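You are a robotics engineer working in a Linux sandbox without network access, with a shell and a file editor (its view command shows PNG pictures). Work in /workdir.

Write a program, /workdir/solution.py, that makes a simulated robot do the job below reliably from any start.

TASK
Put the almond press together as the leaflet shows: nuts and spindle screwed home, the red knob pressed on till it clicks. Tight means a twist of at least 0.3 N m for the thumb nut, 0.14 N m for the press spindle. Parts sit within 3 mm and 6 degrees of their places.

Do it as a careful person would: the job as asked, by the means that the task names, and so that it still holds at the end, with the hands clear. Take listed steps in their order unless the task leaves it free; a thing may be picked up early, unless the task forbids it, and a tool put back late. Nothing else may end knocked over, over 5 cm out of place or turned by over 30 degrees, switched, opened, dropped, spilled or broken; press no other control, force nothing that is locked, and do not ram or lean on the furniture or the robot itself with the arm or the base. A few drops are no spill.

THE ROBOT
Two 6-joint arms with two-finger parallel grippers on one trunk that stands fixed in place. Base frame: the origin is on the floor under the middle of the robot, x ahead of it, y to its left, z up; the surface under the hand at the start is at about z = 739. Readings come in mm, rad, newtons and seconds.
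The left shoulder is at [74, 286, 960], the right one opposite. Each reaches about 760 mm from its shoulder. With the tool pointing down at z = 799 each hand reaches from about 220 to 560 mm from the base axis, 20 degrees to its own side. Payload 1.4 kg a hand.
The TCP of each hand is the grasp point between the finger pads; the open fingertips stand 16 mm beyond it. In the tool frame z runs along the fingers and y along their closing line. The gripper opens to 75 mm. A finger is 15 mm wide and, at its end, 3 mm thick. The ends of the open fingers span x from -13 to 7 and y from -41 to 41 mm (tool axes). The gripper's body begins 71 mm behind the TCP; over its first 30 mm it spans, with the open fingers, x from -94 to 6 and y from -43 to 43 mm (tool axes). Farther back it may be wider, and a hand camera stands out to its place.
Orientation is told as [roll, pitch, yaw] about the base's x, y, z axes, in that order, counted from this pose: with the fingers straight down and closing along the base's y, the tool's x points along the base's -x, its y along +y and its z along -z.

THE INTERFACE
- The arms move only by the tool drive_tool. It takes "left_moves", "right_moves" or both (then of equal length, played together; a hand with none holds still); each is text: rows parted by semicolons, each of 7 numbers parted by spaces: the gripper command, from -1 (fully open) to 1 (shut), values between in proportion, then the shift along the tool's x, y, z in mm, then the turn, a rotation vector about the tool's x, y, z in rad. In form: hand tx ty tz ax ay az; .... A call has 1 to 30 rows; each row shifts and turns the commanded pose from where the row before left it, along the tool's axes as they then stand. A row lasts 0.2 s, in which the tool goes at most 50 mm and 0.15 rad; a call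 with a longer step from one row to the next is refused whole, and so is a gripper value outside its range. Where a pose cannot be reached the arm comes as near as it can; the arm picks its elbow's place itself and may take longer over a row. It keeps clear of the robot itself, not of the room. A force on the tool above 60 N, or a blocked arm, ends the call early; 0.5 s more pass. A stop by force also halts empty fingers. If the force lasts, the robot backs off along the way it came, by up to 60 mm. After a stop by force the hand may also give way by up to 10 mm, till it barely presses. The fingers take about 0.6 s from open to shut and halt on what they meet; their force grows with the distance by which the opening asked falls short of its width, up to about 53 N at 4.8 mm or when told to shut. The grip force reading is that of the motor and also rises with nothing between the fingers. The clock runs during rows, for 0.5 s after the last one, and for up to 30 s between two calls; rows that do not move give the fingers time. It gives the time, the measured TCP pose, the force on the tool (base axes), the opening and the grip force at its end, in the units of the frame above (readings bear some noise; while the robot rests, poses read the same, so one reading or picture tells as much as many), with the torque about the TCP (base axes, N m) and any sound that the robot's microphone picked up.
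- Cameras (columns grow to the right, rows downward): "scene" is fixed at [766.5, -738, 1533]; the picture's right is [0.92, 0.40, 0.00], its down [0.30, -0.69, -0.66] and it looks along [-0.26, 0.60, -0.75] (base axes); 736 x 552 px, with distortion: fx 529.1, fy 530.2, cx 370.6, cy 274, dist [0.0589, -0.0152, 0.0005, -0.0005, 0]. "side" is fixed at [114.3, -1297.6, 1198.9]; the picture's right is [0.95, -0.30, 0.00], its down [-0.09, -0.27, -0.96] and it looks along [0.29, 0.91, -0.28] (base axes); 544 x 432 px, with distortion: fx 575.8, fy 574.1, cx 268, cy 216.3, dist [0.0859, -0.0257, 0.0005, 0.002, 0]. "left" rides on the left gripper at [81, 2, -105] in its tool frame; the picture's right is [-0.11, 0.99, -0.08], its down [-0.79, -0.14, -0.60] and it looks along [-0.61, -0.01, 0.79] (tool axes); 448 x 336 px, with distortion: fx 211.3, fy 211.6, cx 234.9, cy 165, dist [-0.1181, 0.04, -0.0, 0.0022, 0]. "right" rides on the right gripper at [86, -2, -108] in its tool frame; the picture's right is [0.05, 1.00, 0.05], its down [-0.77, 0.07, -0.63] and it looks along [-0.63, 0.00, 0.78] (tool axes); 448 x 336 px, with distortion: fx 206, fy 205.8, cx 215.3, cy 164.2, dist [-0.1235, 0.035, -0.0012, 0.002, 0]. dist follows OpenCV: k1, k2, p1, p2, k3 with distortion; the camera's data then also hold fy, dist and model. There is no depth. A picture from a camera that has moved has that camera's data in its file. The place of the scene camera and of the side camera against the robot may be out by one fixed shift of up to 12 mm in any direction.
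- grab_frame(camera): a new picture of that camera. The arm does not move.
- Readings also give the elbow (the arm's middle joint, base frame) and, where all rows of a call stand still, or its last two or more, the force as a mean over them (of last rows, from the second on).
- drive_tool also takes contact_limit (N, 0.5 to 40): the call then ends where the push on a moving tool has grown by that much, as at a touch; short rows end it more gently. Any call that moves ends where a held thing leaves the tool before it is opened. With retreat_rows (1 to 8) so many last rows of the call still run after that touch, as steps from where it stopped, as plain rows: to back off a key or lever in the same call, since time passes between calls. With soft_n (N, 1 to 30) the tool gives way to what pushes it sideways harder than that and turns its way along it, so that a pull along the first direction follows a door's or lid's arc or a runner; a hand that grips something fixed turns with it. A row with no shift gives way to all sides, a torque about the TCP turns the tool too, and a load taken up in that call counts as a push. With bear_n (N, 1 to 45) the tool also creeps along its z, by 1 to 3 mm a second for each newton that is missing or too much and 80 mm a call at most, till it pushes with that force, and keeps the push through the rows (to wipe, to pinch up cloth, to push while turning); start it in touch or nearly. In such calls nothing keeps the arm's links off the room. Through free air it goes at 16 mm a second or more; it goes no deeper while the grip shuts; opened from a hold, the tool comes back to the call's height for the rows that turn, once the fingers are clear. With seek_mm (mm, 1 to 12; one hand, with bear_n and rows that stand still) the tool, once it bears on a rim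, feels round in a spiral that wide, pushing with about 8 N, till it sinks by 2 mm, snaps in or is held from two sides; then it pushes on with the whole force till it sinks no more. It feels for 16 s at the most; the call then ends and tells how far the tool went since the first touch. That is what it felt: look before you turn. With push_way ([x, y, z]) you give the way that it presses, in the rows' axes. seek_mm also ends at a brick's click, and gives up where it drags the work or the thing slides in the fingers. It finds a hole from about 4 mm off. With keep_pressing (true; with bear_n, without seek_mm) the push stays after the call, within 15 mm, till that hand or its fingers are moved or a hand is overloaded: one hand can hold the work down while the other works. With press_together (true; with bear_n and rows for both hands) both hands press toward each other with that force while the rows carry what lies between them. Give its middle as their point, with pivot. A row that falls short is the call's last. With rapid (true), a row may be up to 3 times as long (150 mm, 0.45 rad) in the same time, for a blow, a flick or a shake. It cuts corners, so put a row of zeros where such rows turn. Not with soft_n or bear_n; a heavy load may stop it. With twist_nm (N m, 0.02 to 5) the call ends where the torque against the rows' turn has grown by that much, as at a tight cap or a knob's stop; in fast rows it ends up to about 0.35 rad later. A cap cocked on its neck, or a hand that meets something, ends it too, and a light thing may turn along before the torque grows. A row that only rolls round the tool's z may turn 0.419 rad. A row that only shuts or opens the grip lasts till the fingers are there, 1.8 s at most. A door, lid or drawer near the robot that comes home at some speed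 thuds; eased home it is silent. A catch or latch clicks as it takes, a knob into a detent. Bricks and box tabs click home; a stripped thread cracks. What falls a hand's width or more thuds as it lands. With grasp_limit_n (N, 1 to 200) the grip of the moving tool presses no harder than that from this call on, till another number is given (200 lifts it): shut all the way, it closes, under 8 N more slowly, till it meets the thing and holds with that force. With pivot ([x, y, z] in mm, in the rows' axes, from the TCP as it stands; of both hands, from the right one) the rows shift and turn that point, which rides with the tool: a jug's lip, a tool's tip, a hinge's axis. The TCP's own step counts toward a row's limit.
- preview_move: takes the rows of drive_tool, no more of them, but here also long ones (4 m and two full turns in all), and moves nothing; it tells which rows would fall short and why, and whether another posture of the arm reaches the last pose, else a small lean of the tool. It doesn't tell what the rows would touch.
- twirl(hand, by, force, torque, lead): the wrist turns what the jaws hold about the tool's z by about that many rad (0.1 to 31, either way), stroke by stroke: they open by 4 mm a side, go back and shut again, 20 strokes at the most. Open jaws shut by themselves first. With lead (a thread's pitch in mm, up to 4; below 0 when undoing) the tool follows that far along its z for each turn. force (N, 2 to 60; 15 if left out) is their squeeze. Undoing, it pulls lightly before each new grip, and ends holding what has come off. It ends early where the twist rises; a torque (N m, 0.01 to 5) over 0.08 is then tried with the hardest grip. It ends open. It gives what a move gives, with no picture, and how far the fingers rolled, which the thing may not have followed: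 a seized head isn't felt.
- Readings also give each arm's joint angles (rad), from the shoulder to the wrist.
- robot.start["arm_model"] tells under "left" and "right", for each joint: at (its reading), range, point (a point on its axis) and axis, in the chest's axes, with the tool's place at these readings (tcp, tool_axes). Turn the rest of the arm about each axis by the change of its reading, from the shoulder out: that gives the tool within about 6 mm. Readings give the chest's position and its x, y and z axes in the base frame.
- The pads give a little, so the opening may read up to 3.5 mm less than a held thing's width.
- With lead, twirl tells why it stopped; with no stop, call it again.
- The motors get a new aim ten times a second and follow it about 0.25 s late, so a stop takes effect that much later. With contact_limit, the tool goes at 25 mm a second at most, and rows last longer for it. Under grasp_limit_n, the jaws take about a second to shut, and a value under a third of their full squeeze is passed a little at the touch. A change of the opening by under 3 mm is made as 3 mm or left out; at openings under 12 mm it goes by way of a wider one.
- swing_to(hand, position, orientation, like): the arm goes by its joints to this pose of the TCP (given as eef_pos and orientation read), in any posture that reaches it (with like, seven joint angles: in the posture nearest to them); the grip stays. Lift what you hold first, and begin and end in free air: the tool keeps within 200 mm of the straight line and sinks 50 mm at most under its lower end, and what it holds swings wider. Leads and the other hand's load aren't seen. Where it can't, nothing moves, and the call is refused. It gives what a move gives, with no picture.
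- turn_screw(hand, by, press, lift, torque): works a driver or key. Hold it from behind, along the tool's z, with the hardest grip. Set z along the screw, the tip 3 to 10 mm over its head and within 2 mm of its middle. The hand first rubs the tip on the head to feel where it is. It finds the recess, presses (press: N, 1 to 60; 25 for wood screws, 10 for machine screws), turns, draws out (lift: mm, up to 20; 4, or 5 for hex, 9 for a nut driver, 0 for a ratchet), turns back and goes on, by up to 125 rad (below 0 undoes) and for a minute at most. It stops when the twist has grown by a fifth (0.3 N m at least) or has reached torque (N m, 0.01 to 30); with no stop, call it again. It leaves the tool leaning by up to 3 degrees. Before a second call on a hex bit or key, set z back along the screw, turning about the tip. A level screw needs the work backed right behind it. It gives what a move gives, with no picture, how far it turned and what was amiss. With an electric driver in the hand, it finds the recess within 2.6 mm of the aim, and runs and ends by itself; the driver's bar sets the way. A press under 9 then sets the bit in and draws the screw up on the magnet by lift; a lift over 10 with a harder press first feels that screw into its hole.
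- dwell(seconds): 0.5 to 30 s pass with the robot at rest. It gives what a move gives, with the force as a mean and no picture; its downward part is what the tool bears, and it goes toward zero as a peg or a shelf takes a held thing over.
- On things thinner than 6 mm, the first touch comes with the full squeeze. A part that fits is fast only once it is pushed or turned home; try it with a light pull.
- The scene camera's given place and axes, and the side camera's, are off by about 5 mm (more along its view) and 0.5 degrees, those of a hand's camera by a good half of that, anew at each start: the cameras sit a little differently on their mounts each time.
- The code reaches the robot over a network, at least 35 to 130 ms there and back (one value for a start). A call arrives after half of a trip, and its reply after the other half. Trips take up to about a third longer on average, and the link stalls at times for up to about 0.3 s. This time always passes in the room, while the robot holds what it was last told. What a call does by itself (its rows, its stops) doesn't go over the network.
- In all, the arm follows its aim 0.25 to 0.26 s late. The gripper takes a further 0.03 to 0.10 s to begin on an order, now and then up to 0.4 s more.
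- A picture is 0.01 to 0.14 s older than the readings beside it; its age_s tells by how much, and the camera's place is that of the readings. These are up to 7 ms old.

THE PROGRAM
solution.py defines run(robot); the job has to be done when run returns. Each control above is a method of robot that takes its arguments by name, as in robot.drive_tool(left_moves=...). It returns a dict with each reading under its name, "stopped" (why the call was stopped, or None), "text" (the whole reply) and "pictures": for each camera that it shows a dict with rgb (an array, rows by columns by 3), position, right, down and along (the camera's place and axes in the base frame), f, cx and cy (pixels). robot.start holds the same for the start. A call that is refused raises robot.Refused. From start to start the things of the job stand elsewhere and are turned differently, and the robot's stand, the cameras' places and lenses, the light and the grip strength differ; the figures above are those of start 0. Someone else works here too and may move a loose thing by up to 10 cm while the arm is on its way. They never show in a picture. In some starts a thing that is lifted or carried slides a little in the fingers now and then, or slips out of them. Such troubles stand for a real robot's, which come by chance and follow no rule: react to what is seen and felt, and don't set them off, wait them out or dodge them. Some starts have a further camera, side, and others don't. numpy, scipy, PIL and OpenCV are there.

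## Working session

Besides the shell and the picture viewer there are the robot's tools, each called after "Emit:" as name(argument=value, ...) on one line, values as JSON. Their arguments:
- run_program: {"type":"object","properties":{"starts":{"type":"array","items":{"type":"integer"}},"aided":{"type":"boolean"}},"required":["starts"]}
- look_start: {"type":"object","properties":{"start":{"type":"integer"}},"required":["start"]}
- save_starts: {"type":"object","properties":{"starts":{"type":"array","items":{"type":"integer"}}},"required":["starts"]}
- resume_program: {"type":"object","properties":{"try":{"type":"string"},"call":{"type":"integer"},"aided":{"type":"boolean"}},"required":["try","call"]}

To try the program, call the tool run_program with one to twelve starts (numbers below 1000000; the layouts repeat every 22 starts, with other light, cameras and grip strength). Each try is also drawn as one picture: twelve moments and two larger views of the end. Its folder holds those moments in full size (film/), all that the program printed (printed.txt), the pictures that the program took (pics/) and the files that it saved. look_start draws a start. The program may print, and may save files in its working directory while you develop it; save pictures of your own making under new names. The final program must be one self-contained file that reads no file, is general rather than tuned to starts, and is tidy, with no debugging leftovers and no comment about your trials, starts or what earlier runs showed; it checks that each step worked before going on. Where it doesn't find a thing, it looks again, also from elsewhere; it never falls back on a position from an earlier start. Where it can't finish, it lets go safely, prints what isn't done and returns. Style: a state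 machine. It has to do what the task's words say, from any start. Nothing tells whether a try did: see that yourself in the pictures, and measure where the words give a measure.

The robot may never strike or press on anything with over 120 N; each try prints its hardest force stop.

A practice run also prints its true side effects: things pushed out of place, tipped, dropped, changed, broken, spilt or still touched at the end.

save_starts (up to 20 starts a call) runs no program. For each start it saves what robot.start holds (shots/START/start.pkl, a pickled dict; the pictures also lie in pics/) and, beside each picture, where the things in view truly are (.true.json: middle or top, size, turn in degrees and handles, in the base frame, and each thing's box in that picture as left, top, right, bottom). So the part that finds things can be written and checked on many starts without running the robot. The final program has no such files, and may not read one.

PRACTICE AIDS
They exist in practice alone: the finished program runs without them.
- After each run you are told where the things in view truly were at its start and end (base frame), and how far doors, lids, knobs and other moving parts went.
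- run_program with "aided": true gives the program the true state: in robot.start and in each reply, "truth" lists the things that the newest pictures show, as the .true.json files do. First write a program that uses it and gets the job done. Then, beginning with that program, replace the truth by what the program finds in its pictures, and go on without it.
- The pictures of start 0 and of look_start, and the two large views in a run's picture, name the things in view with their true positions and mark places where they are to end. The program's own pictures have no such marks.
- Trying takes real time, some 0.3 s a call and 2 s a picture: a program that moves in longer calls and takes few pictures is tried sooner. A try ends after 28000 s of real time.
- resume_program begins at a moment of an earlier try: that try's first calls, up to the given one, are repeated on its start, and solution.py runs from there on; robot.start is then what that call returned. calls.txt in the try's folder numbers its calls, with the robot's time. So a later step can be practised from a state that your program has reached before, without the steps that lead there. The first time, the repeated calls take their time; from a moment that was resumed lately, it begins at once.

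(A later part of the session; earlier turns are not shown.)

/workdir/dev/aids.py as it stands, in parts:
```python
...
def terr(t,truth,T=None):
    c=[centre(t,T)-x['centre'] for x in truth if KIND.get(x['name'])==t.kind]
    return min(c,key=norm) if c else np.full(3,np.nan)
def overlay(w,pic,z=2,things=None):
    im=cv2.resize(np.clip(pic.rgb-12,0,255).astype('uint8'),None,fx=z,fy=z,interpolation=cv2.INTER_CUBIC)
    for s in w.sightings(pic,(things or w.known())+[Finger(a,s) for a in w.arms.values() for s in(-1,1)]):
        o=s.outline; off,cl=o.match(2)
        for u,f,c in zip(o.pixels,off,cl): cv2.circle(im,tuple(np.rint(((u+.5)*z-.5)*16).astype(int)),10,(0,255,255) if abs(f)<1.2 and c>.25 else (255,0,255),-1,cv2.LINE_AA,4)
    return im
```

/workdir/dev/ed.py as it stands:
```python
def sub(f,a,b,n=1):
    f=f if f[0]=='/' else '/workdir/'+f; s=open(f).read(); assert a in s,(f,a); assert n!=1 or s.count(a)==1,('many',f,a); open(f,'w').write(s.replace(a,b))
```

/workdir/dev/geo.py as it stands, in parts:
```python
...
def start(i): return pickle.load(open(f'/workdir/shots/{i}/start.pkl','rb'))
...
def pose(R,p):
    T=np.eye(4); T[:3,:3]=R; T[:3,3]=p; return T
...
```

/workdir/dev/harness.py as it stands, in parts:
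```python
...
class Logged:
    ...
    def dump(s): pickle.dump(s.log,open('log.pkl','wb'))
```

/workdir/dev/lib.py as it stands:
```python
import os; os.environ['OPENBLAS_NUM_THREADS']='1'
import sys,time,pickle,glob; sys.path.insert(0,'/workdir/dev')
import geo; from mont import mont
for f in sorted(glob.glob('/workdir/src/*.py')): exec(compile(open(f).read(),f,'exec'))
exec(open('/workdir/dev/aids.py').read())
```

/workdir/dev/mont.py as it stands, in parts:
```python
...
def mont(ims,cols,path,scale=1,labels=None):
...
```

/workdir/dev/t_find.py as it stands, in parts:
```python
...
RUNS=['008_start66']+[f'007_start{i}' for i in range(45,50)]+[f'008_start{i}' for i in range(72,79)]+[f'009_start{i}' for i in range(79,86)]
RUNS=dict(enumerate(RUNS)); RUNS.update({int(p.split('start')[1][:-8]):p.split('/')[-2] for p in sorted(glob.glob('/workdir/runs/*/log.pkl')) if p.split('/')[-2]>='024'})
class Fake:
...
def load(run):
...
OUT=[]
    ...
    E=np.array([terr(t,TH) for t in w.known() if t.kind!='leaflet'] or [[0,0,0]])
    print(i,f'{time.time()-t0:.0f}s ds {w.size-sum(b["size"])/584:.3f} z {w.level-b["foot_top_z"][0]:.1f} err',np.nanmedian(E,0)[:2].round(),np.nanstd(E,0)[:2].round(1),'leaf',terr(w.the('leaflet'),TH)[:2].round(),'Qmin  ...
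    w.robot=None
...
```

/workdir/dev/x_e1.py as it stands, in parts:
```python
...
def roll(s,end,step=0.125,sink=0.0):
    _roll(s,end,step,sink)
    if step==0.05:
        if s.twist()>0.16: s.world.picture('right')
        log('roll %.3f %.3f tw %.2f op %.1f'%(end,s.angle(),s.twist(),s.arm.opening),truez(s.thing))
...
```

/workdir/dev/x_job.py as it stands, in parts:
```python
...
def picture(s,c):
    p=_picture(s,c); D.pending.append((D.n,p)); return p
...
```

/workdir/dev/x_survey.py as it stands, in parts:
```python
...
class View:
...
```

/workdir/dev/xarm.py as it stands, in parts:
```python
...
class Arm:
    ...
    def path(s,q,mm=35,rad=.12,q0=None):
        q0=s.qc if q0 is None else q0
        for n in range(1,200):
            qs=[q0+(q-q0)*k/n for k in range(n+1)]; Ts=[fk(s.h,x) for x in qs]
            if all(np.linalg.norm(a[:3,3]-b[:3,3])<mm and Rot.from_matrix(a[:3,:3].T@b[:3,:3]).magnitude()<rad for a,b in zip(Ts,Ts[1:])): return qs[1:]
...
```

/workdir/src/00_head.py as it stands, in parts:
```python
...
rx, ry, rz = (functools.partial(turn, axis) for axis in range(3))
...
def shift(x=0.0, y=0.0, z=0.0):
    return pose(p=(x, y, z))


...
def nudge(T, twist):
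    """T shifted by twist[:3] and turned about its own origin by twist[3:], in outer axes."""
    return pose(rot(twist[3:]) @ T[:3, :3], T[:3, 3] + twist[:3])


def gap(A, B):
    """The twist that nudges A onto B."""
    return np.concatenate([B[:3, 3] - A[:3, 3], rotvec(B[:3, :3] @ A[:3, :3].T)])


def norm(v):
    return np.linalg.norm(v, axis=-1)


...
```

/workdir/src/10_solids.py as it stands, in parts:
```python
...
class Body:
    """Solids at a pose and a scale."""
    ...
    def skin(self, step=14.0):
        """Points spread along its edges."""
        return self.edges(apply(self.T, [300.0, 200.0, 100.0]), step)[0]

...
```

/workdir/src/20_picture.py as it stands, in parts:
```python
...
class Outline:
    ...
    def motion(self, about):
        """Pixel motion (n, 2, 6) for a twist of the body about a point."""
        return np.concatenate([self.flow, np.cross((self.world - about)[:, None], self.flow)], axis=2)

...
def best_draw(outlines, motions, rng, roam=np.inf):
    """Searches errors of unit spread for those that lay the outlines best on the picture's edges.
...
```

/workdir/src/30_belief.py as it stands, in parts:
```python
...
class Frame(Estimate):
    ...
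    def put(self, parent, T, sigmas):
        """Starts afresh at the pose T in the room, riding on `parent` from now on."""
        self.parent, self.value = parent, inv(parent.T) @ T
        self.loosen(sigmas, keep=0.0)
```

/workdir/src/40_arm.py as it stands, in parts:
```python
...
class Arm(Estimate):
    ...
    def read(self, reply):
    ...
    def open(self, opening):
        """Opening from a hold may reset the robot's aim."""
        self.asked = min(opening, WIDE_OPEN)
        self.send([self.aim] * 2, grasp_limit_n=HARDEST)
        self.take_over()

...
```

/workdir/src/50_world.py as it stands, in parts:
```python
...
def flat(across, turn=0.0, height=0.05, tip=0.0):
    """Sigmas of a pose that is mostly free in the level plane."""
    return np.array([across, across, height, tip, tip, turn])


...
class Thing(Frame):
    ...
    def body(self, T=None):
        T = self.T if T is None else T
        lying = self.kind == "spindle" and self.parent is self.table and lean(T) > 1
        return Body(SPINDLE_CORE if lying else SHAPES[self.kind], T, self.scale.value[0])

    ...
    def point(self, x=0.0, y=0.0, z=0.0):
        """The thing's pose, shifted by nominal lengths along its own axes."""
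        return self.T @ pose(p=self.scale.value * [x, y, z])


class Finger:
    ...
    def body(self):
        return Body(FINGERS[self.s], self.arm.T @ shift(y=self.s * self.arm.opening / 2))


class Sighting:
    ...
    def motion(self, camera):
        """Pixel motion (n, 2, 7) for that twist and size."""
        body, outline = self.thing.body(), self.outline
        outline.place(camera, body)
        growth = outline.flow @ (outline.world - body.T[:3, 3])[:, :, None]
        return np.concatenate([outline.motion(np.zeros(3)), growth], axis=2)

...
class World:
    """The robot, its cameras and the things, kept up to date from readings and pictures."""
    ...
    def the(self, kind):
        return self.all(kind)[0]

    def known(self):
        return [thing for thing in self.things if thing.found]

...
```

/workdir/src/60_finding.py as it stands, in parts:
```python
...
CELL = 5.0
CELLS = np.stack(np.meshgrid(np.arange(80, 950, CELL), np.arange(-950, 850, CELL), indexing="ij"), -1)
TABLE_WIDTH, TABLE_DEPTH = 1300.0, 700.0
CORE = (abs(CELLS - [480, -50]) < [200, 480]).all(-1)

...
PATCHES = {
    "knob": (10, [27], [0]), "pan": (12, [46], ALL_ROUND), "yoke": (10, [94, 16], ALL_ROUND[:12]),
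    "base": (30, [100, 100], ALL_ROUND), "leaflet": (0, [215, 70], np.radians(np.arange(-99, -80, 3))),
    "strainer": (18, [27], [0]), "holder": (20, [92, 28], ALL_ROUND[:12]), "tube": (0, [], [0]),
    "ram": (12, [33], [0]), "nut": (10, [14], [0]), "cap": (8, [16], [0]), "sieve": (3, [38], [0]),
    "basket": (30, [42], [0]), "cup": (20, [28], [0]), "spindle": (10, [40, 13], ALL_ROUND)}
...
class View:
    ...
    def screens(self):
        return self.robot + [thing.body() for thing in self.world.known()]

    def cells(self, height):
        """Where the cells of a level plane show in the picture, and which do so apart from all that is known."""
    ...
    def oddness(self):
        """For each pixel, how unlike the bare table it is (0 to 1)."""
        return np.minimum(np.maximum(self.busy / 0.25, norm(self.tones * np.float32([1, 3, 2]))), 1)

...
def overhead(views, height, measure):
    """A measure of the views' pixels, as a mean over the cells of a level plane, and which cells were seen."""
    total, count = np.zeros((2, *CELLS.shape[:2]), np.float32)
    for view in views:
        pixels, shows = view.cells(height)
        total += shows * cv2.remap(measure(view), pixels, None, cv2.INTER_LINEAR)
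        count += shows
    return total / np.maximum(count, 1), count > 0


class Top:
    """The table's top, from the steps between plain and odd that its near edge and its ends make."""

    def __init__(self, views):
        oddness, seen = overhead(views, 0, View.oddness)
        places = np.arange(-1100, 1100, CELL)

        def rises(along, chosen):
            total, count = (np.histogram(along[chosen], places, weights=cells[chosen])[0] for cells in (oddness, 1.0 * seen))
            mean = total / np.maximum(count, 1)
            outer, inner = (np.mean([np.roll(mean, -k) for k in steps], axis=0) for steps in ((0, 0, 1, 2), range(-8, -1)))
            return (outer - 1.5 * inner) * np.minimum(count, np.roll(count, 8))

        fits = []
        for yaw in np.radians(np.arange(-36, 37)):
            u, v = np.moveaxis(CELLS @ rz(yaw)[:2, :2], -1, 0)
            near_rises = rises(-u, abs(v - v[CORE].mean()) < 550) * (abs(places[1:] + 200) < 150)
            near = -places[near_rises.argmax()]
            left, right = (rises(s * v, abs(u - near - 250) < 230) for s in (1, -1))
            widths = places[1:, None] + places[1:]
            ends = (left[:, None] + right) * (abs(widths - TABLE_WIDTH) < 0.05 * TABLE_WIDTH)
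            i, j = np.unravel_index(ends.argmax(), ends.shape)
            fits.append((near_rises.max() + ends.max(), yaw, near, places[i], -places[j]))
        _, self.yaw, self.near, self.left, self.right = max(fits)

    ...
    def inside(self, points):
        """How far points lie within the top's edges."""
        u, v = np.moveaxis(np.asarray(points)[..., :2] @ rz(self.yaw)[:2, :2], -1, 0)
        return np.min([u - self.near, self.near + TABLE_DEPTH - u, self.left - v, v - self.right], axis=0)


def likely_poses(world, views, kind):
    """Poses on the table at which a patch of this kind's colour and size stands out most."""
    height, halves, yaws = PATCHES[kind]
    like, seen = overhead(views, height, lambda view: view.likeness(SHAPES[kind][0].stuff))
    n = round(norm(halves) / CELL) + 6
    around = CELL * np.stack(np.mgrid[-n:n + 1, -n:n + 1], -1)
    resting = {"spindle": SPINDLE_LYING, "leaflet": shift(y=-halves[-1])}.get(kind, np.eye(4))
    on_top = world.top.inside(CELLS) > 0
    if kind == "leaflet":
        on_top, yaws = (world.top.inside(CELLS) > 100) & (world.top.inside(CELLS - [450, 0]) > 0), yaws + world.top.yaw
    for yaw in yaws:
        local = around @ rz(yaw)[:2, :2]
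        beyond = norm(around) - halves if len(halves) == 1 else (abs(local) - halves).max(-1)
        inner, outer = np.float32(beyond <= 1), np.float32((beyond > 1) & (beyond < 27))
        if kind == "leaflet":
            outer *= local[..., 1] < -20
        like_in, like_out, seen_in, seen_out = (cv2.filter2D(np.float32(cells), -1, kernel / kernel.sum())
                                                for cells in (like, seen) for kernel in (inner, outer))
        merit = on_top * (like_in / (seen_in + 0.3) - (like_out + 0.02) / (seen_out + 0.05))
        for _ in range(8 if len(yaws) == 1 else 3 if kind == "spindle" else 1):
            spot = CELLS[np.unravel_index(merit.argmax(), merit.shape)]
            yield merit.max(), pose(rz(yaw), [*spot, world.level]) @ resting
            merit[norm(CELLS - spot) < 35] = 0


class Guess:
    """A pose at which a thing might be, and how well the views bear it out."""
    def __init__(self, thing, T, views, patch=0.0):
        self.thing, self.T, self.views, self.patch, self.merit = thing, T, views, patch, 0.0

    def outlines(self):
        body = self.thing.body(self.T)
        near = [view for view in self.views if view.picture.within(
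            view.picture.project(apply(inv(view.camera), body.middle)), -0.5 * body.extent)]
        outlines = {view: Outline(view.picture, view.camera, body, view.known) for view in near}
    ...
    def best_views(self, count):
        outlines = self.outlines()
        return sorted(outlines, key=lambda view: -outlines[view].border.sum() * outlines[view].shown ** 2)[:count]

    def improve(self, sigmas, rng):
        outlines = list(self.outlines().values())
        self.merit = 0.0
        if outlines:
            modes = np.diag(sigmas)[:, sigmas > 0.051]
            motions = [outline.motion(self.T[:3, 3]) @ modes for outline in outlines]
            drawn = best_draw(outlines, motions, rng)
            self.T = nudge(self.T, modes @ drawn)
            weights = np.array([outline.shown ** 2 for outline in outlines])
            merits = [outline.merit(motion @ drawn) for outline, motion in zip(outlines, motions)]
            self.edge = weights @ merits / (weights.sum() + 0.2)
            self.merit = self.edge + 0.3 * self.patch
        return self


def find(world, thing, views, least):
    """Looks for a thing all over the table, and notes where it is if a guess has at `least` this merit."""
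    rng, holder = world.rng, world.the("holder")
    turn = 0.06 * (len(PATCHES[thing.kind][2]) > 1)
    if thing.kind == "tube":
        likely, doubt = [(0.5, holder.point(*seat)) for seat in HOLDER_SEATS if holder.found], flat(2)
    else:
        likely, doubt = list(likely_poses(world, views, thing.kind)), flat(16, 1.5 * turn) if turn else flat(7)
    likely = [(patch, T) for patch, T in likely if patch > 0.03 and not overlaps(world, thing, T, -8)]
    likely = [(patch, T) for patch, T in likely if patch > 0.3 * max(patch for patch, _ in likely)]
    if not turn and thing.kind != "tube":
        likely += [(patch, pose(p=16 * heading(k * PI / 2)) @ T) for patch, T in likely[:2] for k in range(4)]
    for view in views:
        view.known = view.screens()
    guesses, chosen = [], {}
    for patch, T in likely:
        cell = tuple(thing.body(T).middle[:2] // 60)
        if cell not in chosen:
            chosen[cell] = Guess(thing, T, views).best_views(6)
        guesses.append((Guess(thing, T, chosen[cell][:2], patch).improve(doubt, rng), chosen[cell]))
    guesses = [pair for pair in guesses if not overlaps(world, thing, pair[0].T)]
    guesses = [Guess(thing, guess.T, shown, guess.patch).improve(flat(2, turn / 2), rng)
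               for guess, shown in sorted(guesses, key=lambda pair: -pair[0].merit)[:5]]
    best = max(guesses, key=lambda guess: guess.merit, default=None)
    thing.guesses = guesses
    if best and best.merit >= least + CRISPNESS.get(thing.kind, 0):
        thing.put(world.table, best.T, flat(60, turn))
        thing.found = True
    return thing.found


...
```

View /workdir/v/a.png

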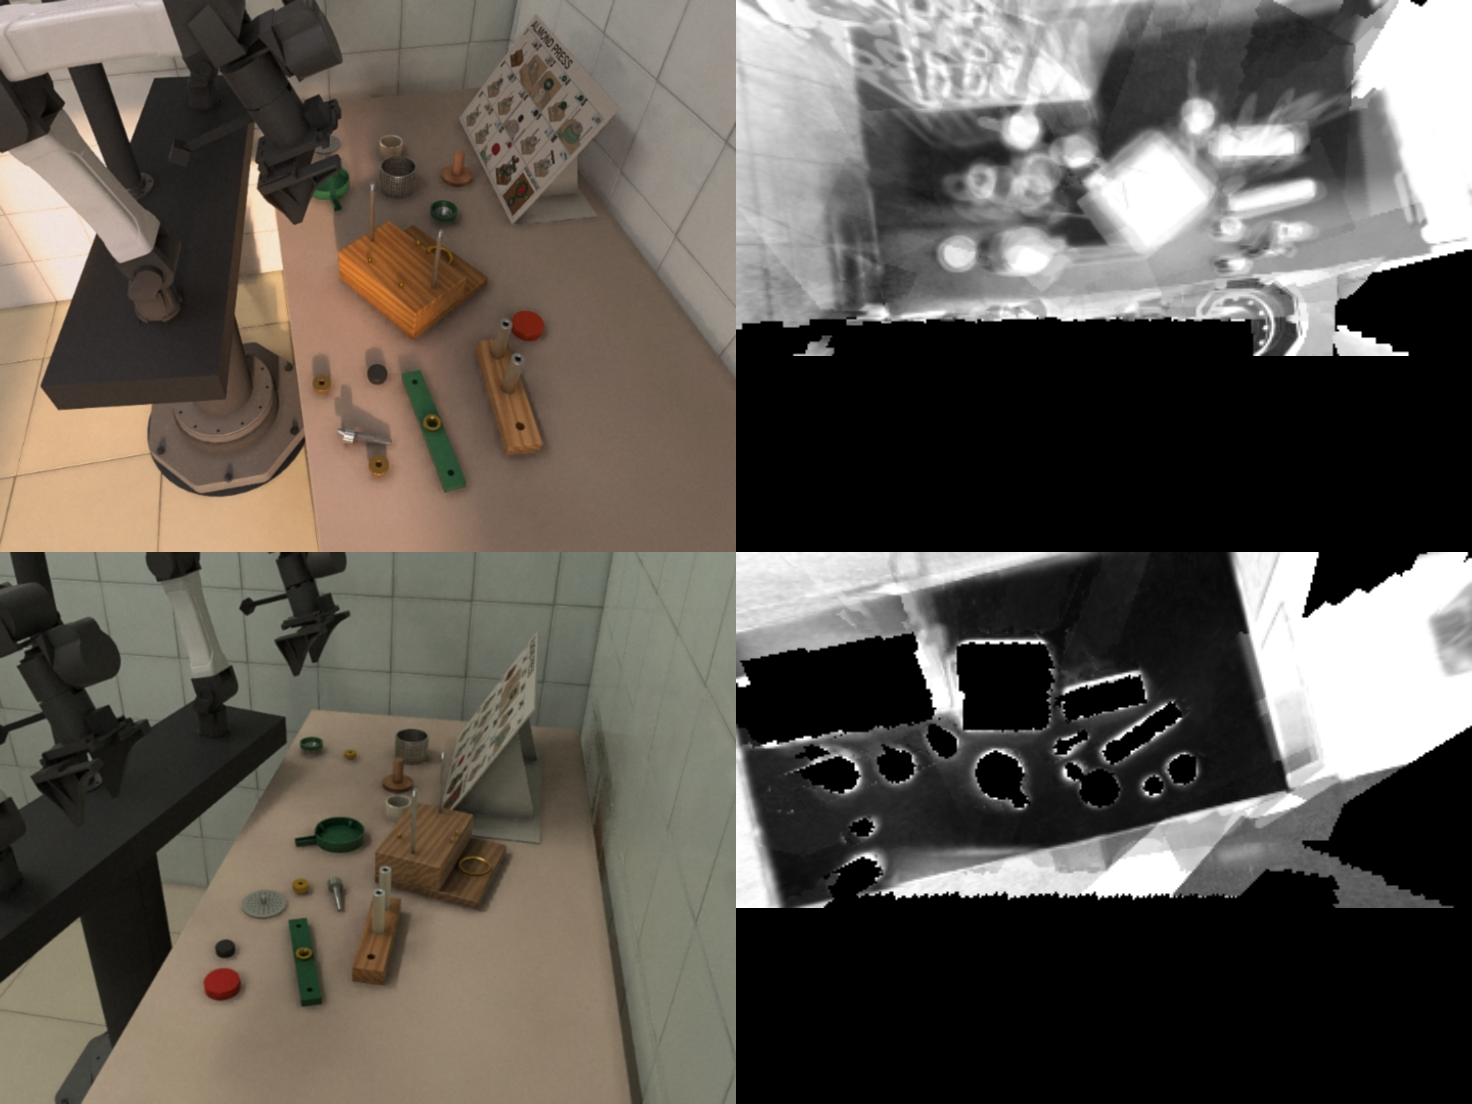

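```bash
cd /workdir; cat > dev/t_top.py <<'EOF'
import sys; sys.argv=sys.argv[:1]
exec(open('/workdir/dev/t_find.py').read())
M={}
def maps(vs):
    vs=list(vs)
    ms=[View.oddness,lambda v:np.minimum(v.busy/.25,1)]+[lambda v,c=c:np.ascontiguousarray(v.tones[...,c],np.float32) for c in range(3)]
    C={v:v.cells(0) for v in vs}
    for v in vs: v.cells=lambda h,c=C[v]:c
    o=[overhead(vs,0,m) for m in ms]; return np.float16([x[0] for x in o]),o[0][1]
for i in RUNS:
    w,V,TH=load(RUNS[i]); M[i,'scene']=maps(v for v in V if v.picture.camera=='scene'); M[i,'all']=maps(v for v in V if v.picture.camera!='side')
for i in [*range(20),*range(220,240)]:
    R=Fake(); R.start=R.next=pickle.load(open(f'/workdir/shots/{i}/start.pkl','rb')); w=World(R); M[i,'shot']=maps([View(w,'scene')])
pickle.dump(M,open('/tmp/tops.pkl','wb'))
EOF
time python3 dev/t_top.py; cat > dev/t_top2.py <<'EOF'
exec(open('/workdir/dev/lib.py').read())
M=pickle.load(open('/tmp/tops.pkl','rb')); out={}
for (i,k),(m,seen) in M.items():
    m=np.float32(m)
    def overhead(views,h,measure): return (m[0] if measure is View.oddness else m[1]),seen
    t=Top([]); out.setdefault(i%22,[]).append('%s%d/%d/%d'%(k[1],round(np.degrees(t.yaw)),t.near,t.left))
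for i in sorted(out): print(i,' '.join(out[i]))
EOF
python3 dev/t_top2.py
```

```text
0 c4/225/580 l4/225/580 h4/230/530 h4/220/530
1 c-15/265/530 l-15/265/535 h-14/250/525 h-15/265/500
2 c6/235/515 l6/235/510 h6/250/505 h6/240/490
3 c0/220/640 l-1/225/610 h-1/245/635 h0/220/645
4 c7/190/710 l7/190/715 h7/180/725 h7/185/715
5 c-14/255/590 l-16/265/610 h-15/270/575 h-14/255/600
6 c7/195/490 l8/195/480 c28/1100/155 l-31/1100/1050 h6/215/445 h7/220/455
7 c9/215/465 l10/210/445 h9/215/480 h9/205/435
8 c13/235/685 l10/245/715 c14/240/735 l14/240/735 h13/225/745 h13/265/710
9 c-12/220/865 l-10/200/800 h-12/215/845 h-12/225/845
10 c3/240/730 l4/245/715 h2/235/745 h3/240/735
11 c1/255/515 l1/255/520 h2/245/570 h1/270/515
12 c8/270/780 l7/270/790 h8/280/800 h7/270/695
13 c12/240/775 l11/235/780 h13/215/700 h-3/290/180
14 c2/250/760 l0/280/790 h1/285/790 h2/285/730
15 c6/240/735 l6/245/735 h6/230/760 h-1/345/860
16 c9/240/400 l9/240/405 h8/260/420 h8/245/430
17 c10/280/775 l-5/135/-1100 h11/260/785 h12/250/790
18 c14/160/375 l14/165/375 h14/150/360 h12/180/405
19 c10/235/815 l10/235/815 h10/230/770 h9/235/790
real	0m13.222s
user	0m12.655s
sys	0m0.480s
```

```bash
cd /workdir; cat > dev/t_top2.py <<'EOF'
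exec(open('/workdir/dev/lib.py').read())
M=pickle.load(open('/tmp/tops.pkl','rb'))
TR={0:(4,225,550),1:(-15,262,525),2:(6,240,505),3:(0,225,635),4:(7,187,715),5:(-15,260,595),6:(7,205,470),7:(9,212,455),8:(13,238,725),9:(-12,220,850),10:(3,240,730),11:(1,255,520),12:(8,272,785),13:(12,235,770),14:(1,280,775),15:(6,240,740),16:(9,245,410),17:(11,262,785),18:(14,162,375),19:(10,234,800)}
places = np.arange(-1100, 1100, CELL)
def smooth(a,seen,s):
    return cv2.GaussianBlur(a*seen,(0,0),s)/(cv2.GaussianBlur(np.float32(seen),(0,0),s)+1e-3)
def fit(m,seen,var):
    ok=cv2.erode(np.uint8(seen),np.ones((3,3)))>0
    g=np.array([np.gradient(smooth(c*k,seen,var['s'])) for c,k in zip(m[2:],(1,3,2))])*ok   # ch, dir
    fits=[]
    for yaw in np.radians(np.arange(-30,31)):
        R=rz(yaw)[:2,:2]; u,v=np.moveaxis(CELLS@R,-1,0)
        gu,gv=np.linalg.norm(np.einsum('cdxy,de->ecxy',g,R),axis=1)
        def rises(along,chosen,across,length):
            line=np.clip((across-var['k']*length)/var['sat'],0,1)
            total,odd,count=(np.histogram(along[chosen],places,weights=c[chosen])[0] for c in (line,m[0],1.0*seen))
            mean=odd/np.maximum(count,1)
            outer, inner = (np.mean([np.roll(mean, -k) for k in steps], axis=0) for steps in ((1, 2,3), range(-9, -2)))
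            return total*np.clip(var['b']+outer-inner,0,None)
        nr=rises(-u,abs(v-v[CORE].mean())<550,gu,gv)*(abs(places[1:]+220)<120); near=-places[nr.argmax()]
        left,right=(rises(s*v,abs(u-near-250)<230,gv,gu) for s in(1,-1))
        ends=(left[:,None]+right)*(abs(places[1:,None]+places[1:]-1300)<65); i,j=np.unravel_index(ends.argmax(),ends.shape)
        fits.append((nr.max()+ends.max(),np.degrees(yaw),near,places[i]))
    return max(fits)[1:]
for var in eval(sys.argv[1]):
    E={k:np.subtract(fit(np.float32(m),seen,var),TR[k[0]%22]) for k,(m,seen) in M.items()}
    print(var,np.median(abs(np.array(list(E.values()))),0),[(k,e.round()) for k,e in E.items() if (abs(e)>[2.5,25,60]).any()])
EOF
python3 dev/t_top2.py "[dict(s=1.5,k=2,sat=.03,b=.5),dict(s=1.5,k=3,sat=.015,b=.5)]" & python3 dev/t_top2.py "[dict(s=1.5,k=2,sat=.03,b=1),dict(s=2.5,k=3,sat=.015,b=.5)]"; wait
```

```text
{'s': 1.5, 'k': 2, 'sat': 0.03, 'b': 0.5} [ 0.  5. 15.] [((13, 'scene'), array([   0.,   10., -620.])), ((14, 'scene'), array([-3., 40., 30.])), ((17, 'all'), array([  1.,  23., -70.])), ((19, 'scene'), array([  0.,   1., -80.])), ((19, 'all'), array([  0.,   1., -90.])), ((18, 'shot'), array([  1., 113., -15.])), ((221, 'shot'), array([  3.,   3., -65.])), ((227, 'shot'), array([  1., -12., -75.])), ((228, 'shot'), array([  0.,  27., -25.])), ((231, 'shot'), array([  1.,  10., -65.])), ((233, 'shot'), array([   0.,  -20., -600.])), ((237, 'shot'), array([  0.,  -7., -65.]))]
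{'s': 1.5, 'k': 3, 'sat': 0.015, 'b': 0.5} [ 0.  5. 15.] [((13, 'scene'), array([   0.,   10., -590.])), ((14, 'scene'), array([-3., 40., 30.])), ((17, 'all'), array([  1.,  23., -75.])), ((19, 'scene'), array([ -1.,   6., -70.])), ((19, 'all'), array([  0.,   6., -85.])), ((18, 'shot'), array([  2., 108., -20.])), ((221, 'shot'), array([  3.,   3., -65.])), ((227, 'shot'), array([  1., -12., -75.])), ((228, 'shot'), array([  0.,  27., -25.])), ((231, 'shot'), array([  1.,  10., -75.])), ((233, 'shot'), array([   0.,  -20., -605.]))]
{'s': 1.5, 'k': 2, 'sat': 0.03, 'b': 1} [ 0.  5. 15.] [((13, 'scene'), array([   0.,   10., -620.])), ((14, 'scene'), array([-2., 30., 15.])), ((19, 'scene'), array([  0.,   1., -80.])), ((19, 'all'), array([  0.,   1., -90.])), ((4, 'shot'), array([-4., 28., 45.])), ((18, 'shot'), array([  1., 113., -15.])), ((221, 'shot'), array([  3.,   3., -65.])), ((227, 'shot'), array([  1., -12., -75.])), ((228, 'shot'), array([  0.,  27., -25.])), ((231, 'shot'), array([  1.,  10., -65.])), ((233, 'shot'), array([   0.,  -20., -610.])), ((237, 'shot'), array([  0.,  -2., -65.]))]
{'s': 2.5, 'k': 3, 'sat': 0.015, 'b': 0.5} [ 1.  5. 15.] [((8, 'all'), array([-4., 17., -5.])), ((13, 'scene'), array([   0.,   10., -600.])), ((13, 'all'), array([   0.,    0., -135.])), ((17, 'scene'), array([ -1.,  28., -55.])), ((17, 'all'), array([  1.,  23., -65.])), ((19, 'all'), array([  0.,   6., -95.])), ((17, 'shot'), array([   0.,    3., -470.])), ((18, 'shot'), array([  2., 108., -20.])), ((227, 'shot'), array([  1., -12., -75.])), ((228, 'shot'), array([  0.,  27., -25.])), ((231, 'shot'), array([  1.,  10., -70.])), ((233, 'shot'), array([   1.,  -15., -485.]))]
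```

```bash
cd /workdir; sed -i "s/return total\*np.clip(var\['b'\]+outer-inner,0,None)/return total*var['b']+np.clip(outer-1.5*inner,0,None)*(total+var['c']*np.minimum(count,np.roll(count,8)))/; s/for k,e in E.items() if (abs(e)>\[2.5,25,60\]).any()/for k,e in E.items() if (abs(e)>np.array([2.5,25,60])*(1+(k[1]=='shot'))).any()/; s/(k,e.round())/'%d%s %s'%(*k,e.round())/" dev/t_top2.py; python3 dev/t_top2.py "[dict(s=1.5,k=2,sat=.03,b=.5,c=1),dict(s=1.5,k=2,sat=.03,b=.25,c=0)]" & python3 dev/t_top2.py "[dict(s=1.5,k=2,sat=.03,b=.3,c=.5),dict(s=1.5,k=2,sat=.03,b=.5,c=2)]"; wait
```

```text
{'s': 1.5, 'k': 2, 'sat': 0.03, 'b': 0.3, 'c': 0.5} [ 0.  5. 15.] ['19scene [  0.   1. -80.]', '19all [  0.   1. -90.]', '18shot [  2. 108. -25.]', '233shot [   0.  -15. -615.]']
{'s': 1.5, 'k': 2, 'sat': 0.03, 'b': 0.5, 'c': 2} [ 0.  5. 15.] ['19scene [  0.   1. -80.]', '19all [  0.   1. -90.]', '18shot [  2. 108. -25.]', '233shot [   0.  -15. -615.]']
{'s': 1.5, 'k': 2, 'sat': 0.03, 'b': 0.5, 'c': 1} [ 0.   5.  12.5] ['19scene [  0.   1. -80.]', '19all [  0.   1. -90.]', '18shot [  2. 108. -25.]', '233shot [   0.  -15. -615.]']
{'s': 1.5, 'k': 2, 'sat': 0.03, 'b': 0.25, 'c': 0} [ 0.  5. 15.] ['19scene [  0.   1. -80.]', '19all [  0.   1. -90.]', '18shot [  2. 108. -25.]', '233shot [   0.  -15. -615.]']
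```

```bash
cd /workdir; python3 - <<'EOF'
import sys; sys.path.insert(0,'/workdir/dev')
from ed import sub
f='src/60_finding.py'
s=open(f).read(); a=s.index('    """The table\'s top, from the steps'); b=s.index('            widths = places[1:, None]')
s=s[:a]+'''    """The table's top, from the straight steps in tone that its near edge and its ends make."""

    def __init__(self, views):
        oddness, seen = overhead(views, 0, View.oddness)
        tones = (overhead(views, 0, lambda view: view.tones @ weights)[0] for weights in np.diag(TONE_WEIGHTS))
        blurred = [ndimage.gaussian_filter(cells, 1.5) for cells in (1.0 * seen, *tones)]
        slopes = np.array(np.gradient(blurred[1:] / (blurred[0] + 1e-3), axis=(1, 2))) * ndimage.binary_erosion(seen)
        places = np.arange(-1100, 1100, CELL)

        def rises(across, chosen, slope_across, slope_along):
            edges = np.clip((slope_across - 2 * slope_along) / 0.03, 0, 1)
            edge, odd, count = (np.histogram(across[chosen], places, weights=cells[chosen])[0]
                                for cells in (edges, oddness, 1.0 * seen))
            outer, inner = (np.mean([np.roll(odd / np.maximum(count, 1), -k) for k in steps], axis=0)
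                            for steps in (range(1, 4), range(-9, -2)))
            return edge * (0.25 + np.maximum(outer - 1.5 * inner, 0))

        fits = []
        for yaw in np.radians(np.arange(-30, 31)):
            u, v = np.moveaxis(CELLS @ rz(yaw)[:2, :2], -1, 0)
            slope_u, slope_v = norm(np.einsum("dcxy,de->exyc", slopes, rz(yaw)[:2, :2]))
            near_rises = rises(-u, abs(v - v[CORE].mean()) < 550, slope_u, slope_v) * (abs(places[1:] + 220) < 120)
            near = -places[near_rises.argmax()]
            left, right = (rises(s * v, abs(u - near - 250) < 230, slope_v, slope_u) for s in (1, -1))
'''+s[b:]
s=s.replace("norm(self.tones * np.float32([1, 3, 2]))","norm(self.tones * TONE_WEIGHTS)").replace("CORE = (abs","TONE_WEIGHTS = np.float32([1, 3, 2])\nCORE = (abs").replace("on_top = world.top.inside(CELLS) > 0\n","on_top = world.top.inside(CELLS) > -25\n")
open(f,'w').write(s)
EOF
python3 dev/t_find.py 94 19 0 1 2 3 4 5 6 7 8 & python3 dev/t_find.py 96 9 10 11 12 13 14 15 16 17 18; wait; python3 - <<'EOF'
exec(open('/workdir/dev/lib.py').read())
for i in range(20):
    w=pickle.load(open(f'/workdir/cache/d{i}.pkl','rb'))[0]; t=w.top
    P=np.vstack([x.body().skin() for x in w.known()])[:,:2]@rz(t.yaw)[:2,:2]
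    print(i,round(P[:,0].min()-t.near),round(t.left-P[:,1].max()),round(P[:,1].min()-t.right),end=' | ')
EOF
```

```text
96 15s ds -0.002 z 0.3 err [-3.  1.] [1.4 0.9] leaf [  31. -152.] Qmin 0.83 missing [] wrong ['leaflet'] top 14 240 700
94 19s ds 0.000 z -1.6 err [3. 0.] [0.4 0.8] leaf [5. 1.] Qmin 0.73 missing [] wrong [] top 6 230 445
9 14s ds 0.005 z -4.4 err [10.  1.] [1.2 2.2] leaf [nan nan] Qmin 0.83 missing [] wrong [] top -12 215 830
19 17s ds 0.010 z -4.6 err [-2.  2.] [1.2 3.7] leaf [nan nan] Qmin 0.83 missing [] wrong [] top 10 235 770
10 14s ds 0.012 z -5.1 err [1. 1.] [1.7 2.9] leaf [nan nan] Qmin 0.80 missing [] wrong [] top 3 240 720
0 14s ds -0.002 z -0.4 err [ 5. -3.] [1.  0.9] leaf [10. -6.] Qmin 0.77 missing [] wrong [] top 4 235 545
11 15s ds 0.011 z -4.3 err [2. 3.] [1.7 2.2] leaf [nan nan] Qmin 0.81 missing [] wrong [] top 1 265 520
1 14s ds -0.002 z -0.2 err [ 0. -3.] [0.7 0.6] leaf [nan nan] Qmin 0.80 missing [] wrong [] top -15 270 510
12 16s ds 0.004 z -3.0 err [2. 0.] [0.8 1. ] leaf [nan nan] Qmin 0.77 missing [] wrong [] top 7 280 755
2 14s ds -0.002 z -1.4 err [5. 3.] [0.5 1.5] leaf [12.  1.] Qmin 0.70 missing [] wrong [] top 6 245 505
13 15s ds -0.001 z -2.2 err [ 6. -2.] [0.8 0.8] leaf [nan nan] Qmin 0.70 missing [] wrong [] top 12 230 770
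3 14s ds 0.003 z -1.1 err [-8.  1.] [0.4 1.2] leaf [nan nan] Qmin 0.83 missing [] wrong [] top -1 235 620
14 16s ds -0.003 z -2.9 err [ 2. -3.] [0.9 1. ] leaf [nan nan] Qmin 0.78 missing [] wrong [] top 1 290 790
4 14s ds -0.000 z -0.4 err [-2. -2.] [0.9 1.4] leaf [nan nan] Qmin 0.78 missing [] wrong [] top 7 190 700
15 15s ds 0.015 z -7.1 err [0. 1.] [2.3 4.1] leaf [nan nan] Qmin 0.63 missing [] wrong [] top 6 240 745
5 15s ds -0.001 z 1.3 err [-3.  2.] [0.8 0.6] leaf [nan nan] Qmin 0.77 missing [] wrong [] top -15 260 585
16 14s ds 0.006 z -2.2 err [ 4. -3.] [0.8 1.6] leaf [nan nan] Qmin 0.78 missing [] wrong [] top 9 255 400
6 20s ds 0.001 z -1.6 err [ 0. -1.] [0.8 1.4] leaf [ 6. -0.] Qmin 0.75 missing [] wrong [] top 6 230 445
17 14s ds -0.000 z -3.7 err [1. 1.] [0.7 1.6] leaf [nan nan] Qmin 0.77 missing [] wrong [] top 10 280 735
7 17s ds 0.002 z -3.3 err [-2.  2.] [1.2 1. ] leaf [ 3. -9.] Qmin 0.82 missing ['basket'] wrong [] top 9 210 450
18 17s ds 0.007 z -3.3 err [-1.  1.] [0.6 1.6] leaf [-7. 10.] Qmin 0.75 missing [] wrong [] top 14 175 375
8 13s ds 0.006 z -5.7 err [-4. -1.] [1.6 1.9] leaf [-13.  18.] Qmin 0.83 missing [] wrong [] top 13 240 715
0 11 164 171 | 1 29 86 80 | 2 25 127 150 | 3 13 141 261 | 4 27 128 131 | 5 42 80 170 | 6 15 138 222 | 7 8 178 217 | 8 18 93 207 | 9 32 117 60 | 10 48 89 197 | 11 38 113 248 | 12 21 89 143 | 13 7 130 166 | 14 10 151 135 | 15 16 90 283 | 16 24 163 202 | 17 27 104 81 | 18 17 70 204 | 19 45 130 137 | 
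```

```bash
cd /workdir; python3 - <<'EOF'
import sys; sys.path.insert(0,'/workdir/dev')
from ed import sub
sub('src/60_finding.py','''    for view in views:
        view.known = view.screens()
''','''    if thing.kind == "leaflet":
        likely = [(patch, T @ shift(x)) for patch, T in likely for x in range(-160, 161, 40)][::2]
    for view in views:
        view.known = view.screens()
''')
EOF
python3 dev/t_find.py 96 8 0 & python3 dev/t_find.py 94 18 7; wait; python3 -c "
import pickle,numpy as np
for o in pickle.load(open('/workdir/cache/o96.pkl','rb')):
    if o[0]=='leaflet': print(o[:4],np.round(o[4],2).tolist())
for o in pickle.load(open('/workdir/cache/o7.pkl','rb')):
    if o[0]=='basket': print(o[:4],np.round(o[4],2).tolist())"
```

```text
94 18s ds 0.001 z -1.7 err [3. 0.] [0.5 0.8] leaf [5. 2.] Qmin 0.73 missing [] wrong [] top 6 230 445
96 18s ds -0.004 z 1.3 err [-5.  0.] [1.4 0.9] leaf [-26. 171.] Qmin 0.84 missing [] wrong ['leaflet'] top 13 235 715
8 14s ds 0.006 z -5.8 err [-4. -0.] [1.6 1.9] leaf [-14.  17.] Qmin 0.83 missing [] wrong [] top 13 240 715
18 16s ds 0.007 z -2.8 err [-1.  1.] [0.6 1.5] leaf [-6.  9.] Qmin 0.75 missing [] wrong [] top 14 175 375
0 14s ds -0.002 z -0.4 err [ 5. -3.] [1. 1.] leaf [11. -2.] Qmin 0.76 missing [] wrong [] top 4 235 545
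7 17s ds 0.002 z -3.6 err [-2.  2.] [1.2 1. ] leaf [ 5. -9.] Qmin 0.82 missing [] wrong [] top 9 210 450
('leaflet', 0.36, 12, True) [[172.93, 0.27, 0.2, 0.0], [186.57, 0.26, 0.22, 0.0], [162.72, 0.26, 0.22, 0.0], [154.71, 0.25, 0.19, 0.0], [121.77, 0.2, 0.2, 0.0]]
('basket', 0.36, 12, False) [[11.38, 0.36, 0.09, 0.0], [304.09, 0.13, 0.27, 0.0], [276.38, 0.12, 0.27, 0.0], [280.88, 0.11, 0.27, 0.0], [287.88, 0.1, 0.27, 0.0]]
('basket', 0.26, 12, True) [[8.85, 0.5, 0.08, 0.0], [22.78, 0.2, 0.08, 0.0], [36.55, 0.1, 0.08, 0.0], [36.49, 0.09, 0.08, 0.0], [40.6, 0.08, 0.08, 0.0]]
```

```bash
cd /workdir; python3 - <<'EOF'
exec(open('/workdir/dev/lib.py').read())
w,V,TH=pickle.load(open('/workdir/cache/d96.pkl','rb')); L=w.the('leaflet'); x=[t for t in TH if 'leaflet' in t['name']][0]; print(x)
T=pose(rz(np.radians(x['yaw'])),[*x['centre'][:2],w.level])@shift(y=-96); 
L.found=False
for v in V: v.known=v.screens()
U=[v for v in V if v.picture.camera!='side']
for s in (0.93,1,1.07):
    L.scale.value=np.array([s]); g=Guess(L,T,U); g=Guess(L,T,g.best_views(6)).improve(flat(8,.04),w.rng); print(s,g.merit,[V.index(v) for v in g.views],gap(T,g.T))
L.found=True; L.put(w.table,g.T,flat(1)); ims=[]
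for v in g.views: w.read(v.reply); ims.append(cv2.resize(overlay(w,v.picture,2,[L]),(600,450),interpolation=cv2.INTER_AREA))
mont(ims,3,'/workdir/v/a.png')
EOF
```

```text
{'name': 'almond press leaflet', 'centre': [621.0, 543.0, 873.0], 'size': [446.0, 204.0, 282.0], 'yaw': -78.0, 'tilt': 0, 'foot_top_z': [732.0, 1014.0]}
0.93 0.21830668764529168 [4, 0, 12, 2, 10, 3] [ 5.68 -7.1   0.    0.    0.    0.  ]
1 0.21237906030690654 [4, 0, 12, 2, 10, 3] [5.72 6.16 0.   0.   0.   0.  ]
1.07 0.3845886617422852 [4, 0, 12, 2, 3, 10] [-8.6   2.89  0.    0.    0.    0.  ]
```

View /workdir/v/a.png

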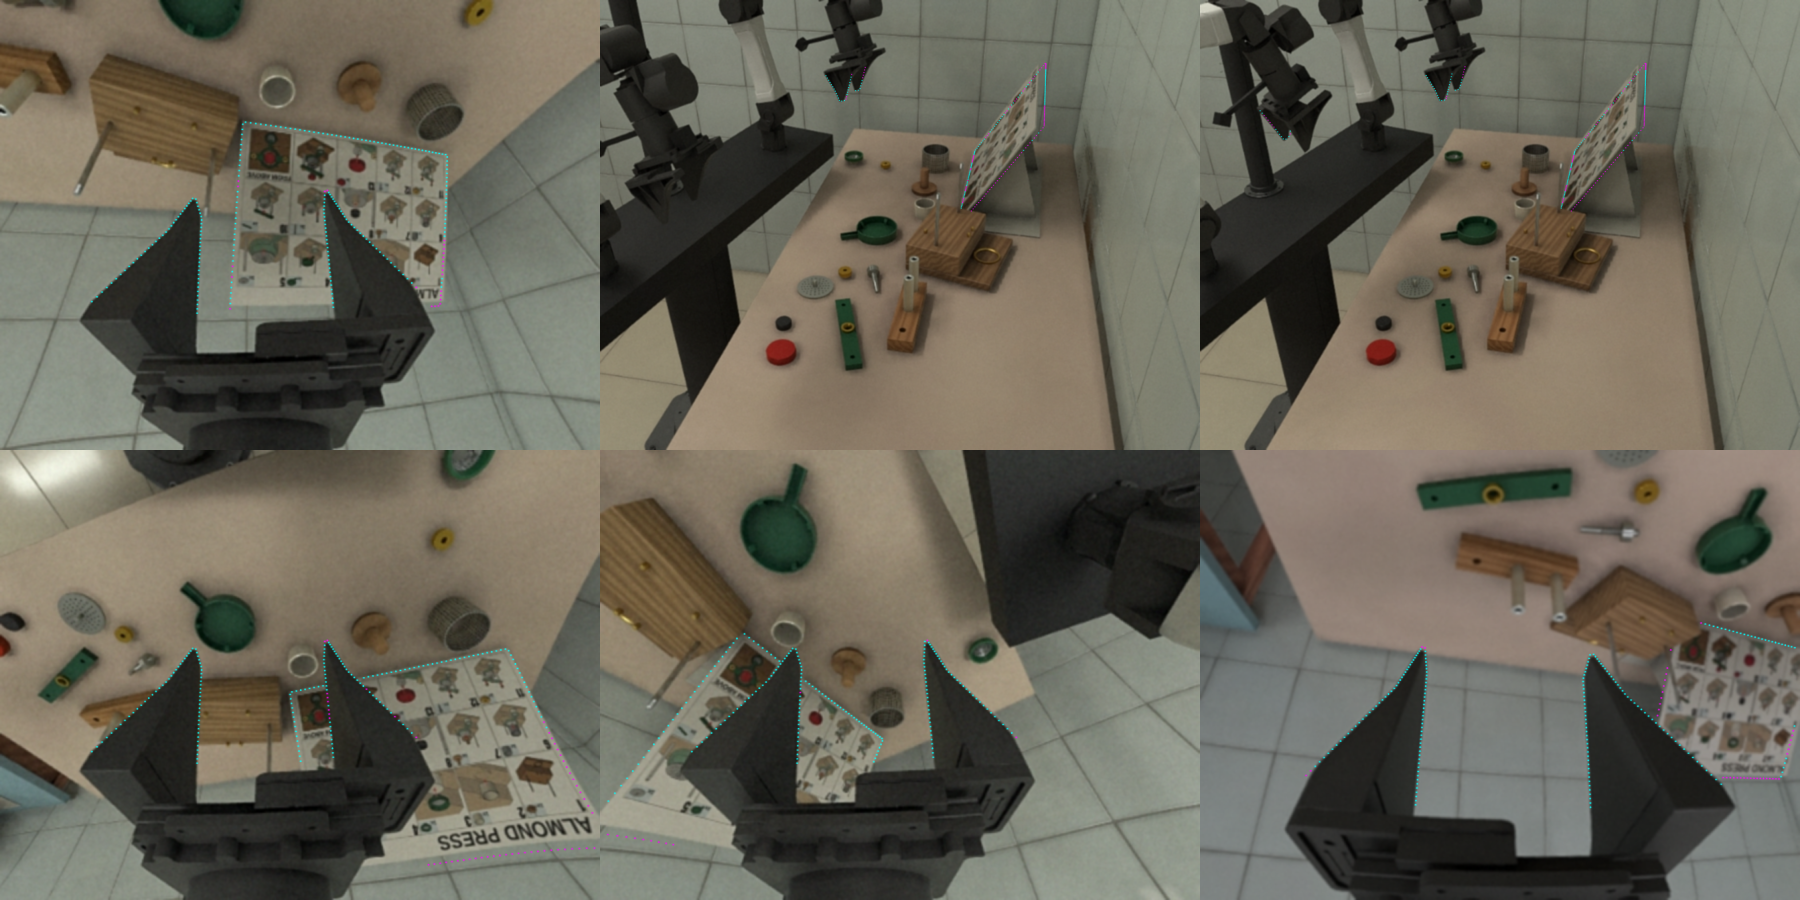

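```bash
cd /workdir; python3 - <<'EOF'
import sys; sys.path.insert(0,'/workdir/dev')
from ed import sub
f='src/60_finding.py'
sub(f,'''self.merit = thing, T, views, patch, 0.0

    def outlines(self):
        body = self.thing.body(self.T)
''','''self.merit = thing, T, views, patch, 0.0
        self.size = thing.scale.value[0]

    def outlines(self):
        body = Body(self.thing.body(self.T).solids, self.T, self.size)
''')
sub(f,'''    def improve(self, sigmas, rng):
        outlines = list(self.outlines().values())
        self.merit = 0.0
        if outlines:
            modes = np.diag(sigmas)[:, sigmas > 0.051]
            motions = [outline.motion(self.T[:3, 3]) @ modes for outline in outlines]
            drawn = best_draw(outlines, motions, rng)
            self.T = nudge(self.T, modes @ drawn)
''','''    def improve(self, views, across, turn, growth, rng):
        """Takes the pose and size nearby that fit some views best."""
        self.views, self.merit = views, 0.0
        outlines = list(self.outlines().values())
        if outlines:
            sigmas = np.array([across, across, 0, 0, 0, turn, growth])
            modes = np.diag(sigmas)[:, sigmas > 0]
            motions = [np.dstack([outline.motion(self.T[:3, 3]), outline.growth(self.T[:3, 3])]) @ modes for outline in outlines]
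            drawn = best_draw(outlines, motions, rng)
            self.T, self.size = nudge(self.T, modes[:6] @ drawn), self.size * (1 + modes[6] @ drawn)
''')
sub(f,'''    turn = 0.06 * (len(PATCHES[thing.kind][2]) > 1)
''','''    turn, growth = 0.06 * (len(PATCHES[thing.kind][2]) > 1), 0.04 * (thing.kind == "leaflet")
''')
sub(f,"if holder.found], flat(2)","if holder.found], 2")
sub(f,"flat(16, 1.5 * turn) if turn else flat(7)","16 if turn else 7")
sub(f,'''Guess(thing, T, chosen[cell][:2], patch).improve(doubt, rng)''','''Guess(thing, T, views, patch).improve(chosen[cell][:2], doubt, 1.5 * turn, growth, rng)''')
sub(f,'''Guess(thing, guess.T, shown, guess.patch).improve(flat(2, turn / 2), rng)''','''guess.improve(shown, 2 + 100 * growth, turn / 3, growth / 2, rng)''')
sub(f,'''        thing.found = True
''','''        thing.found, thing.scale.value = True, np.array([best.size])
''')
sub('src/50_world.py','''        growth = outline.flow @ (outline.world - body.T[:3, 3])[:, :, None]
        return np.concatenate([outline.motion(np.zeros(3)), growth], axis=2)''','''        return np.dstack([outline.motion(np.zeros(3)), outline.growth(body.T[:3, 3])])''')
EOF
grep -n "def motion" -A8 src/20_picture.py; grep -n "def best_draw" -A32 src/20_picture.py
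```

```text
117:    def motion(self, about):
118-        """Pixel motion (n, 2, 6) for a twist of the body about a point."""
119-        return np.concatenate([self.flow, np.cross((self.world - about)[:, None], self.flow)], axis=2)
120-
121-    def score(self, pixels, blur, pick):
122-        """For trial pixels (trials, n, 2) of the picked points: how much each lies on a fitting edge."""
123-        slopes = self.picture.slopes(blur)
124-        u, v = np.clip(np.rint(pixels).astype(int), 0, self.picture.size - 1).transpose(2, 0, 1)
125-        weights = (self.normals[pick, :, None] * self.due[pick, None, :]).reshape(-1, 6).astype(np.float32)
158:def best_draw(outlines, motions, rng, roam=np.inf):
159-    """Searches errors of unit spread for those that lay the outlines best on the picture's edges.
160-
161-    motions[i] (n, 2, d) is the pixel motion of outlines[i] for each of the d errors.
162-    The search spreads by `roam` pixels at most.
163-    """
164-    picks = []
165-    for outline in outlines:
166-        border = np.flatnonzero(outline.border)
167-        picks.append(rng.permutation(border)[:int(8 + 3 * math.sqrt(len(border)))])
168-    stacked = np.vstack([np.vstack(motion[pick]) for motion, pick in zip(motions, picks)])
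169-    sway, ways = np.linalg.eigh(2 * stacked.T @ stacked / len(stacked))
170-    sway, ways = np.sqrt(sway[sway > 1.5]), ways[:, sway > 1.5]
171-    if not len(sway) or not roam:
172-        return np.zeros(len(ways))
173-    motions = [np.vstack(motion[pick] @ ways).T for motion, pick in zip(motions, picks)]
174-    roams = np.minimum(sway, roam)
175-    crowd = np.prod(1 + roams / 2)
176-    trials = 1.2 * roams / sway * rng.standard_normal((int(np.clip(60 * crowd, 100, 4000)), len(sway)))
177-    for blur in (4.0, 4.0, 2.0, 2.0, 1.0, 1.0)[0 if crowd > 100 else 2 if crowd > 20 else 4:]:
178-        merit = sum(o.score(o.pixels[pick] + (trials @ motion).reshape(len(trials), -1, 2), blur, pick).sum(1)
179-                    for o, motion, pick in zip(outlines, motions, picks)) / (len(stacked) / 2)
180-        best = trials[np.argsort(0.002 * (trials ** 2).sum(1) - merit)[:15]]
181-        jitter = rng.standard_normal((60 * min(len(sway), 5), len(sway))) * np.minimum(0.5 * blur / sway, 0.5)
182-        trials = np.vstack([best, np.repeat(best, len(jitter) // 15, axis=0) + jitter])
183-    return ways @ best[0]
```

```bash
cd /workdir; python3 - <<'EOF'
import sys; sys.path.insert(0,'/workdir/dev')
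from ed import sub
sub('src/20_picture.py','''    def score(self, pixels''','''    def growth(self, about):
        """Pixel motion (n, 2, 1) as the body grows from a point."""
        return self.flow @ (self.world - about)[:, :, None]

    def score(self, pixels''')
sub('dev/t_find.py',"'leaf',terr(w.the('leaflet'),TH)[:2].round()","'leaf',terr(w.the('leaflet'),TH)[:2].round(),'%.2f'%max([g[1] for o in OUT if o[0]=='leaflet' for g in o[4]]+[0])")
EOF
(python3 dev/t_find.py 94 19 0 1 2 3 4 5 6 7 8 & python3 dev/t_find.py 96 9 10 11 12 13 14 15 16 17 18; wait) | sed -E 's/ds .*leaf \[/[/; s/top .*//; s/missing \[\] wrong \[\]//' | tr '\n' '|'
```

```text
96 19s [-26. 129.] 0.27 Qmin 0.81 missing [] wrong ['leaflet'] |94 21s [-4. 16.] 0.42 Qmin 0.73  |9 14s [nan nan] 0.50 Qmin 0.83  |19 14s [nan nan] 0.31 Qmin 0.83  |10 14s [nan nan] 0.57 Qmin 0.80  |0 14s [4. 2.] 0.56 Qmin 0.78  |11 15s [nan nan] 0.39 Qmin 0.80  |1 14s [nan nan] 0.47 Qmin 0.84  |2 14s [ 0. 14.] 0.55 Qmin 0.72  |12 16s [nan nan] 0.51 Qmin 0.78  |3 14s [nan nan] 0.58 Qmin 0.82  |13 14s [nan nan] 0.50 Qmin 0.68  |4 14s [nan nan] 0.53 Qmin 0.80  |14 15s [nan nan] 0.55 Qmin 0.79  |5 13s [nan nan] 0.56 Qmin 0.78  |15 15s [nan nan] 0.60 Qmin 0.68  |16 13s [nan nan] 0.58 Qmin 0.78  |6 19s [-2.  7.] 0.52 Qmin 0.76  |17 14s [nan nan] 0.51 Qmin 0.76  |7 18s [-11.  13.] 0.41 Qmin 0.81  |18 17s [-6. 11.] 0.52 Qmin 0.76  |8 14s [-24.  32.] 0.48 Qmin 0.80  |
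```

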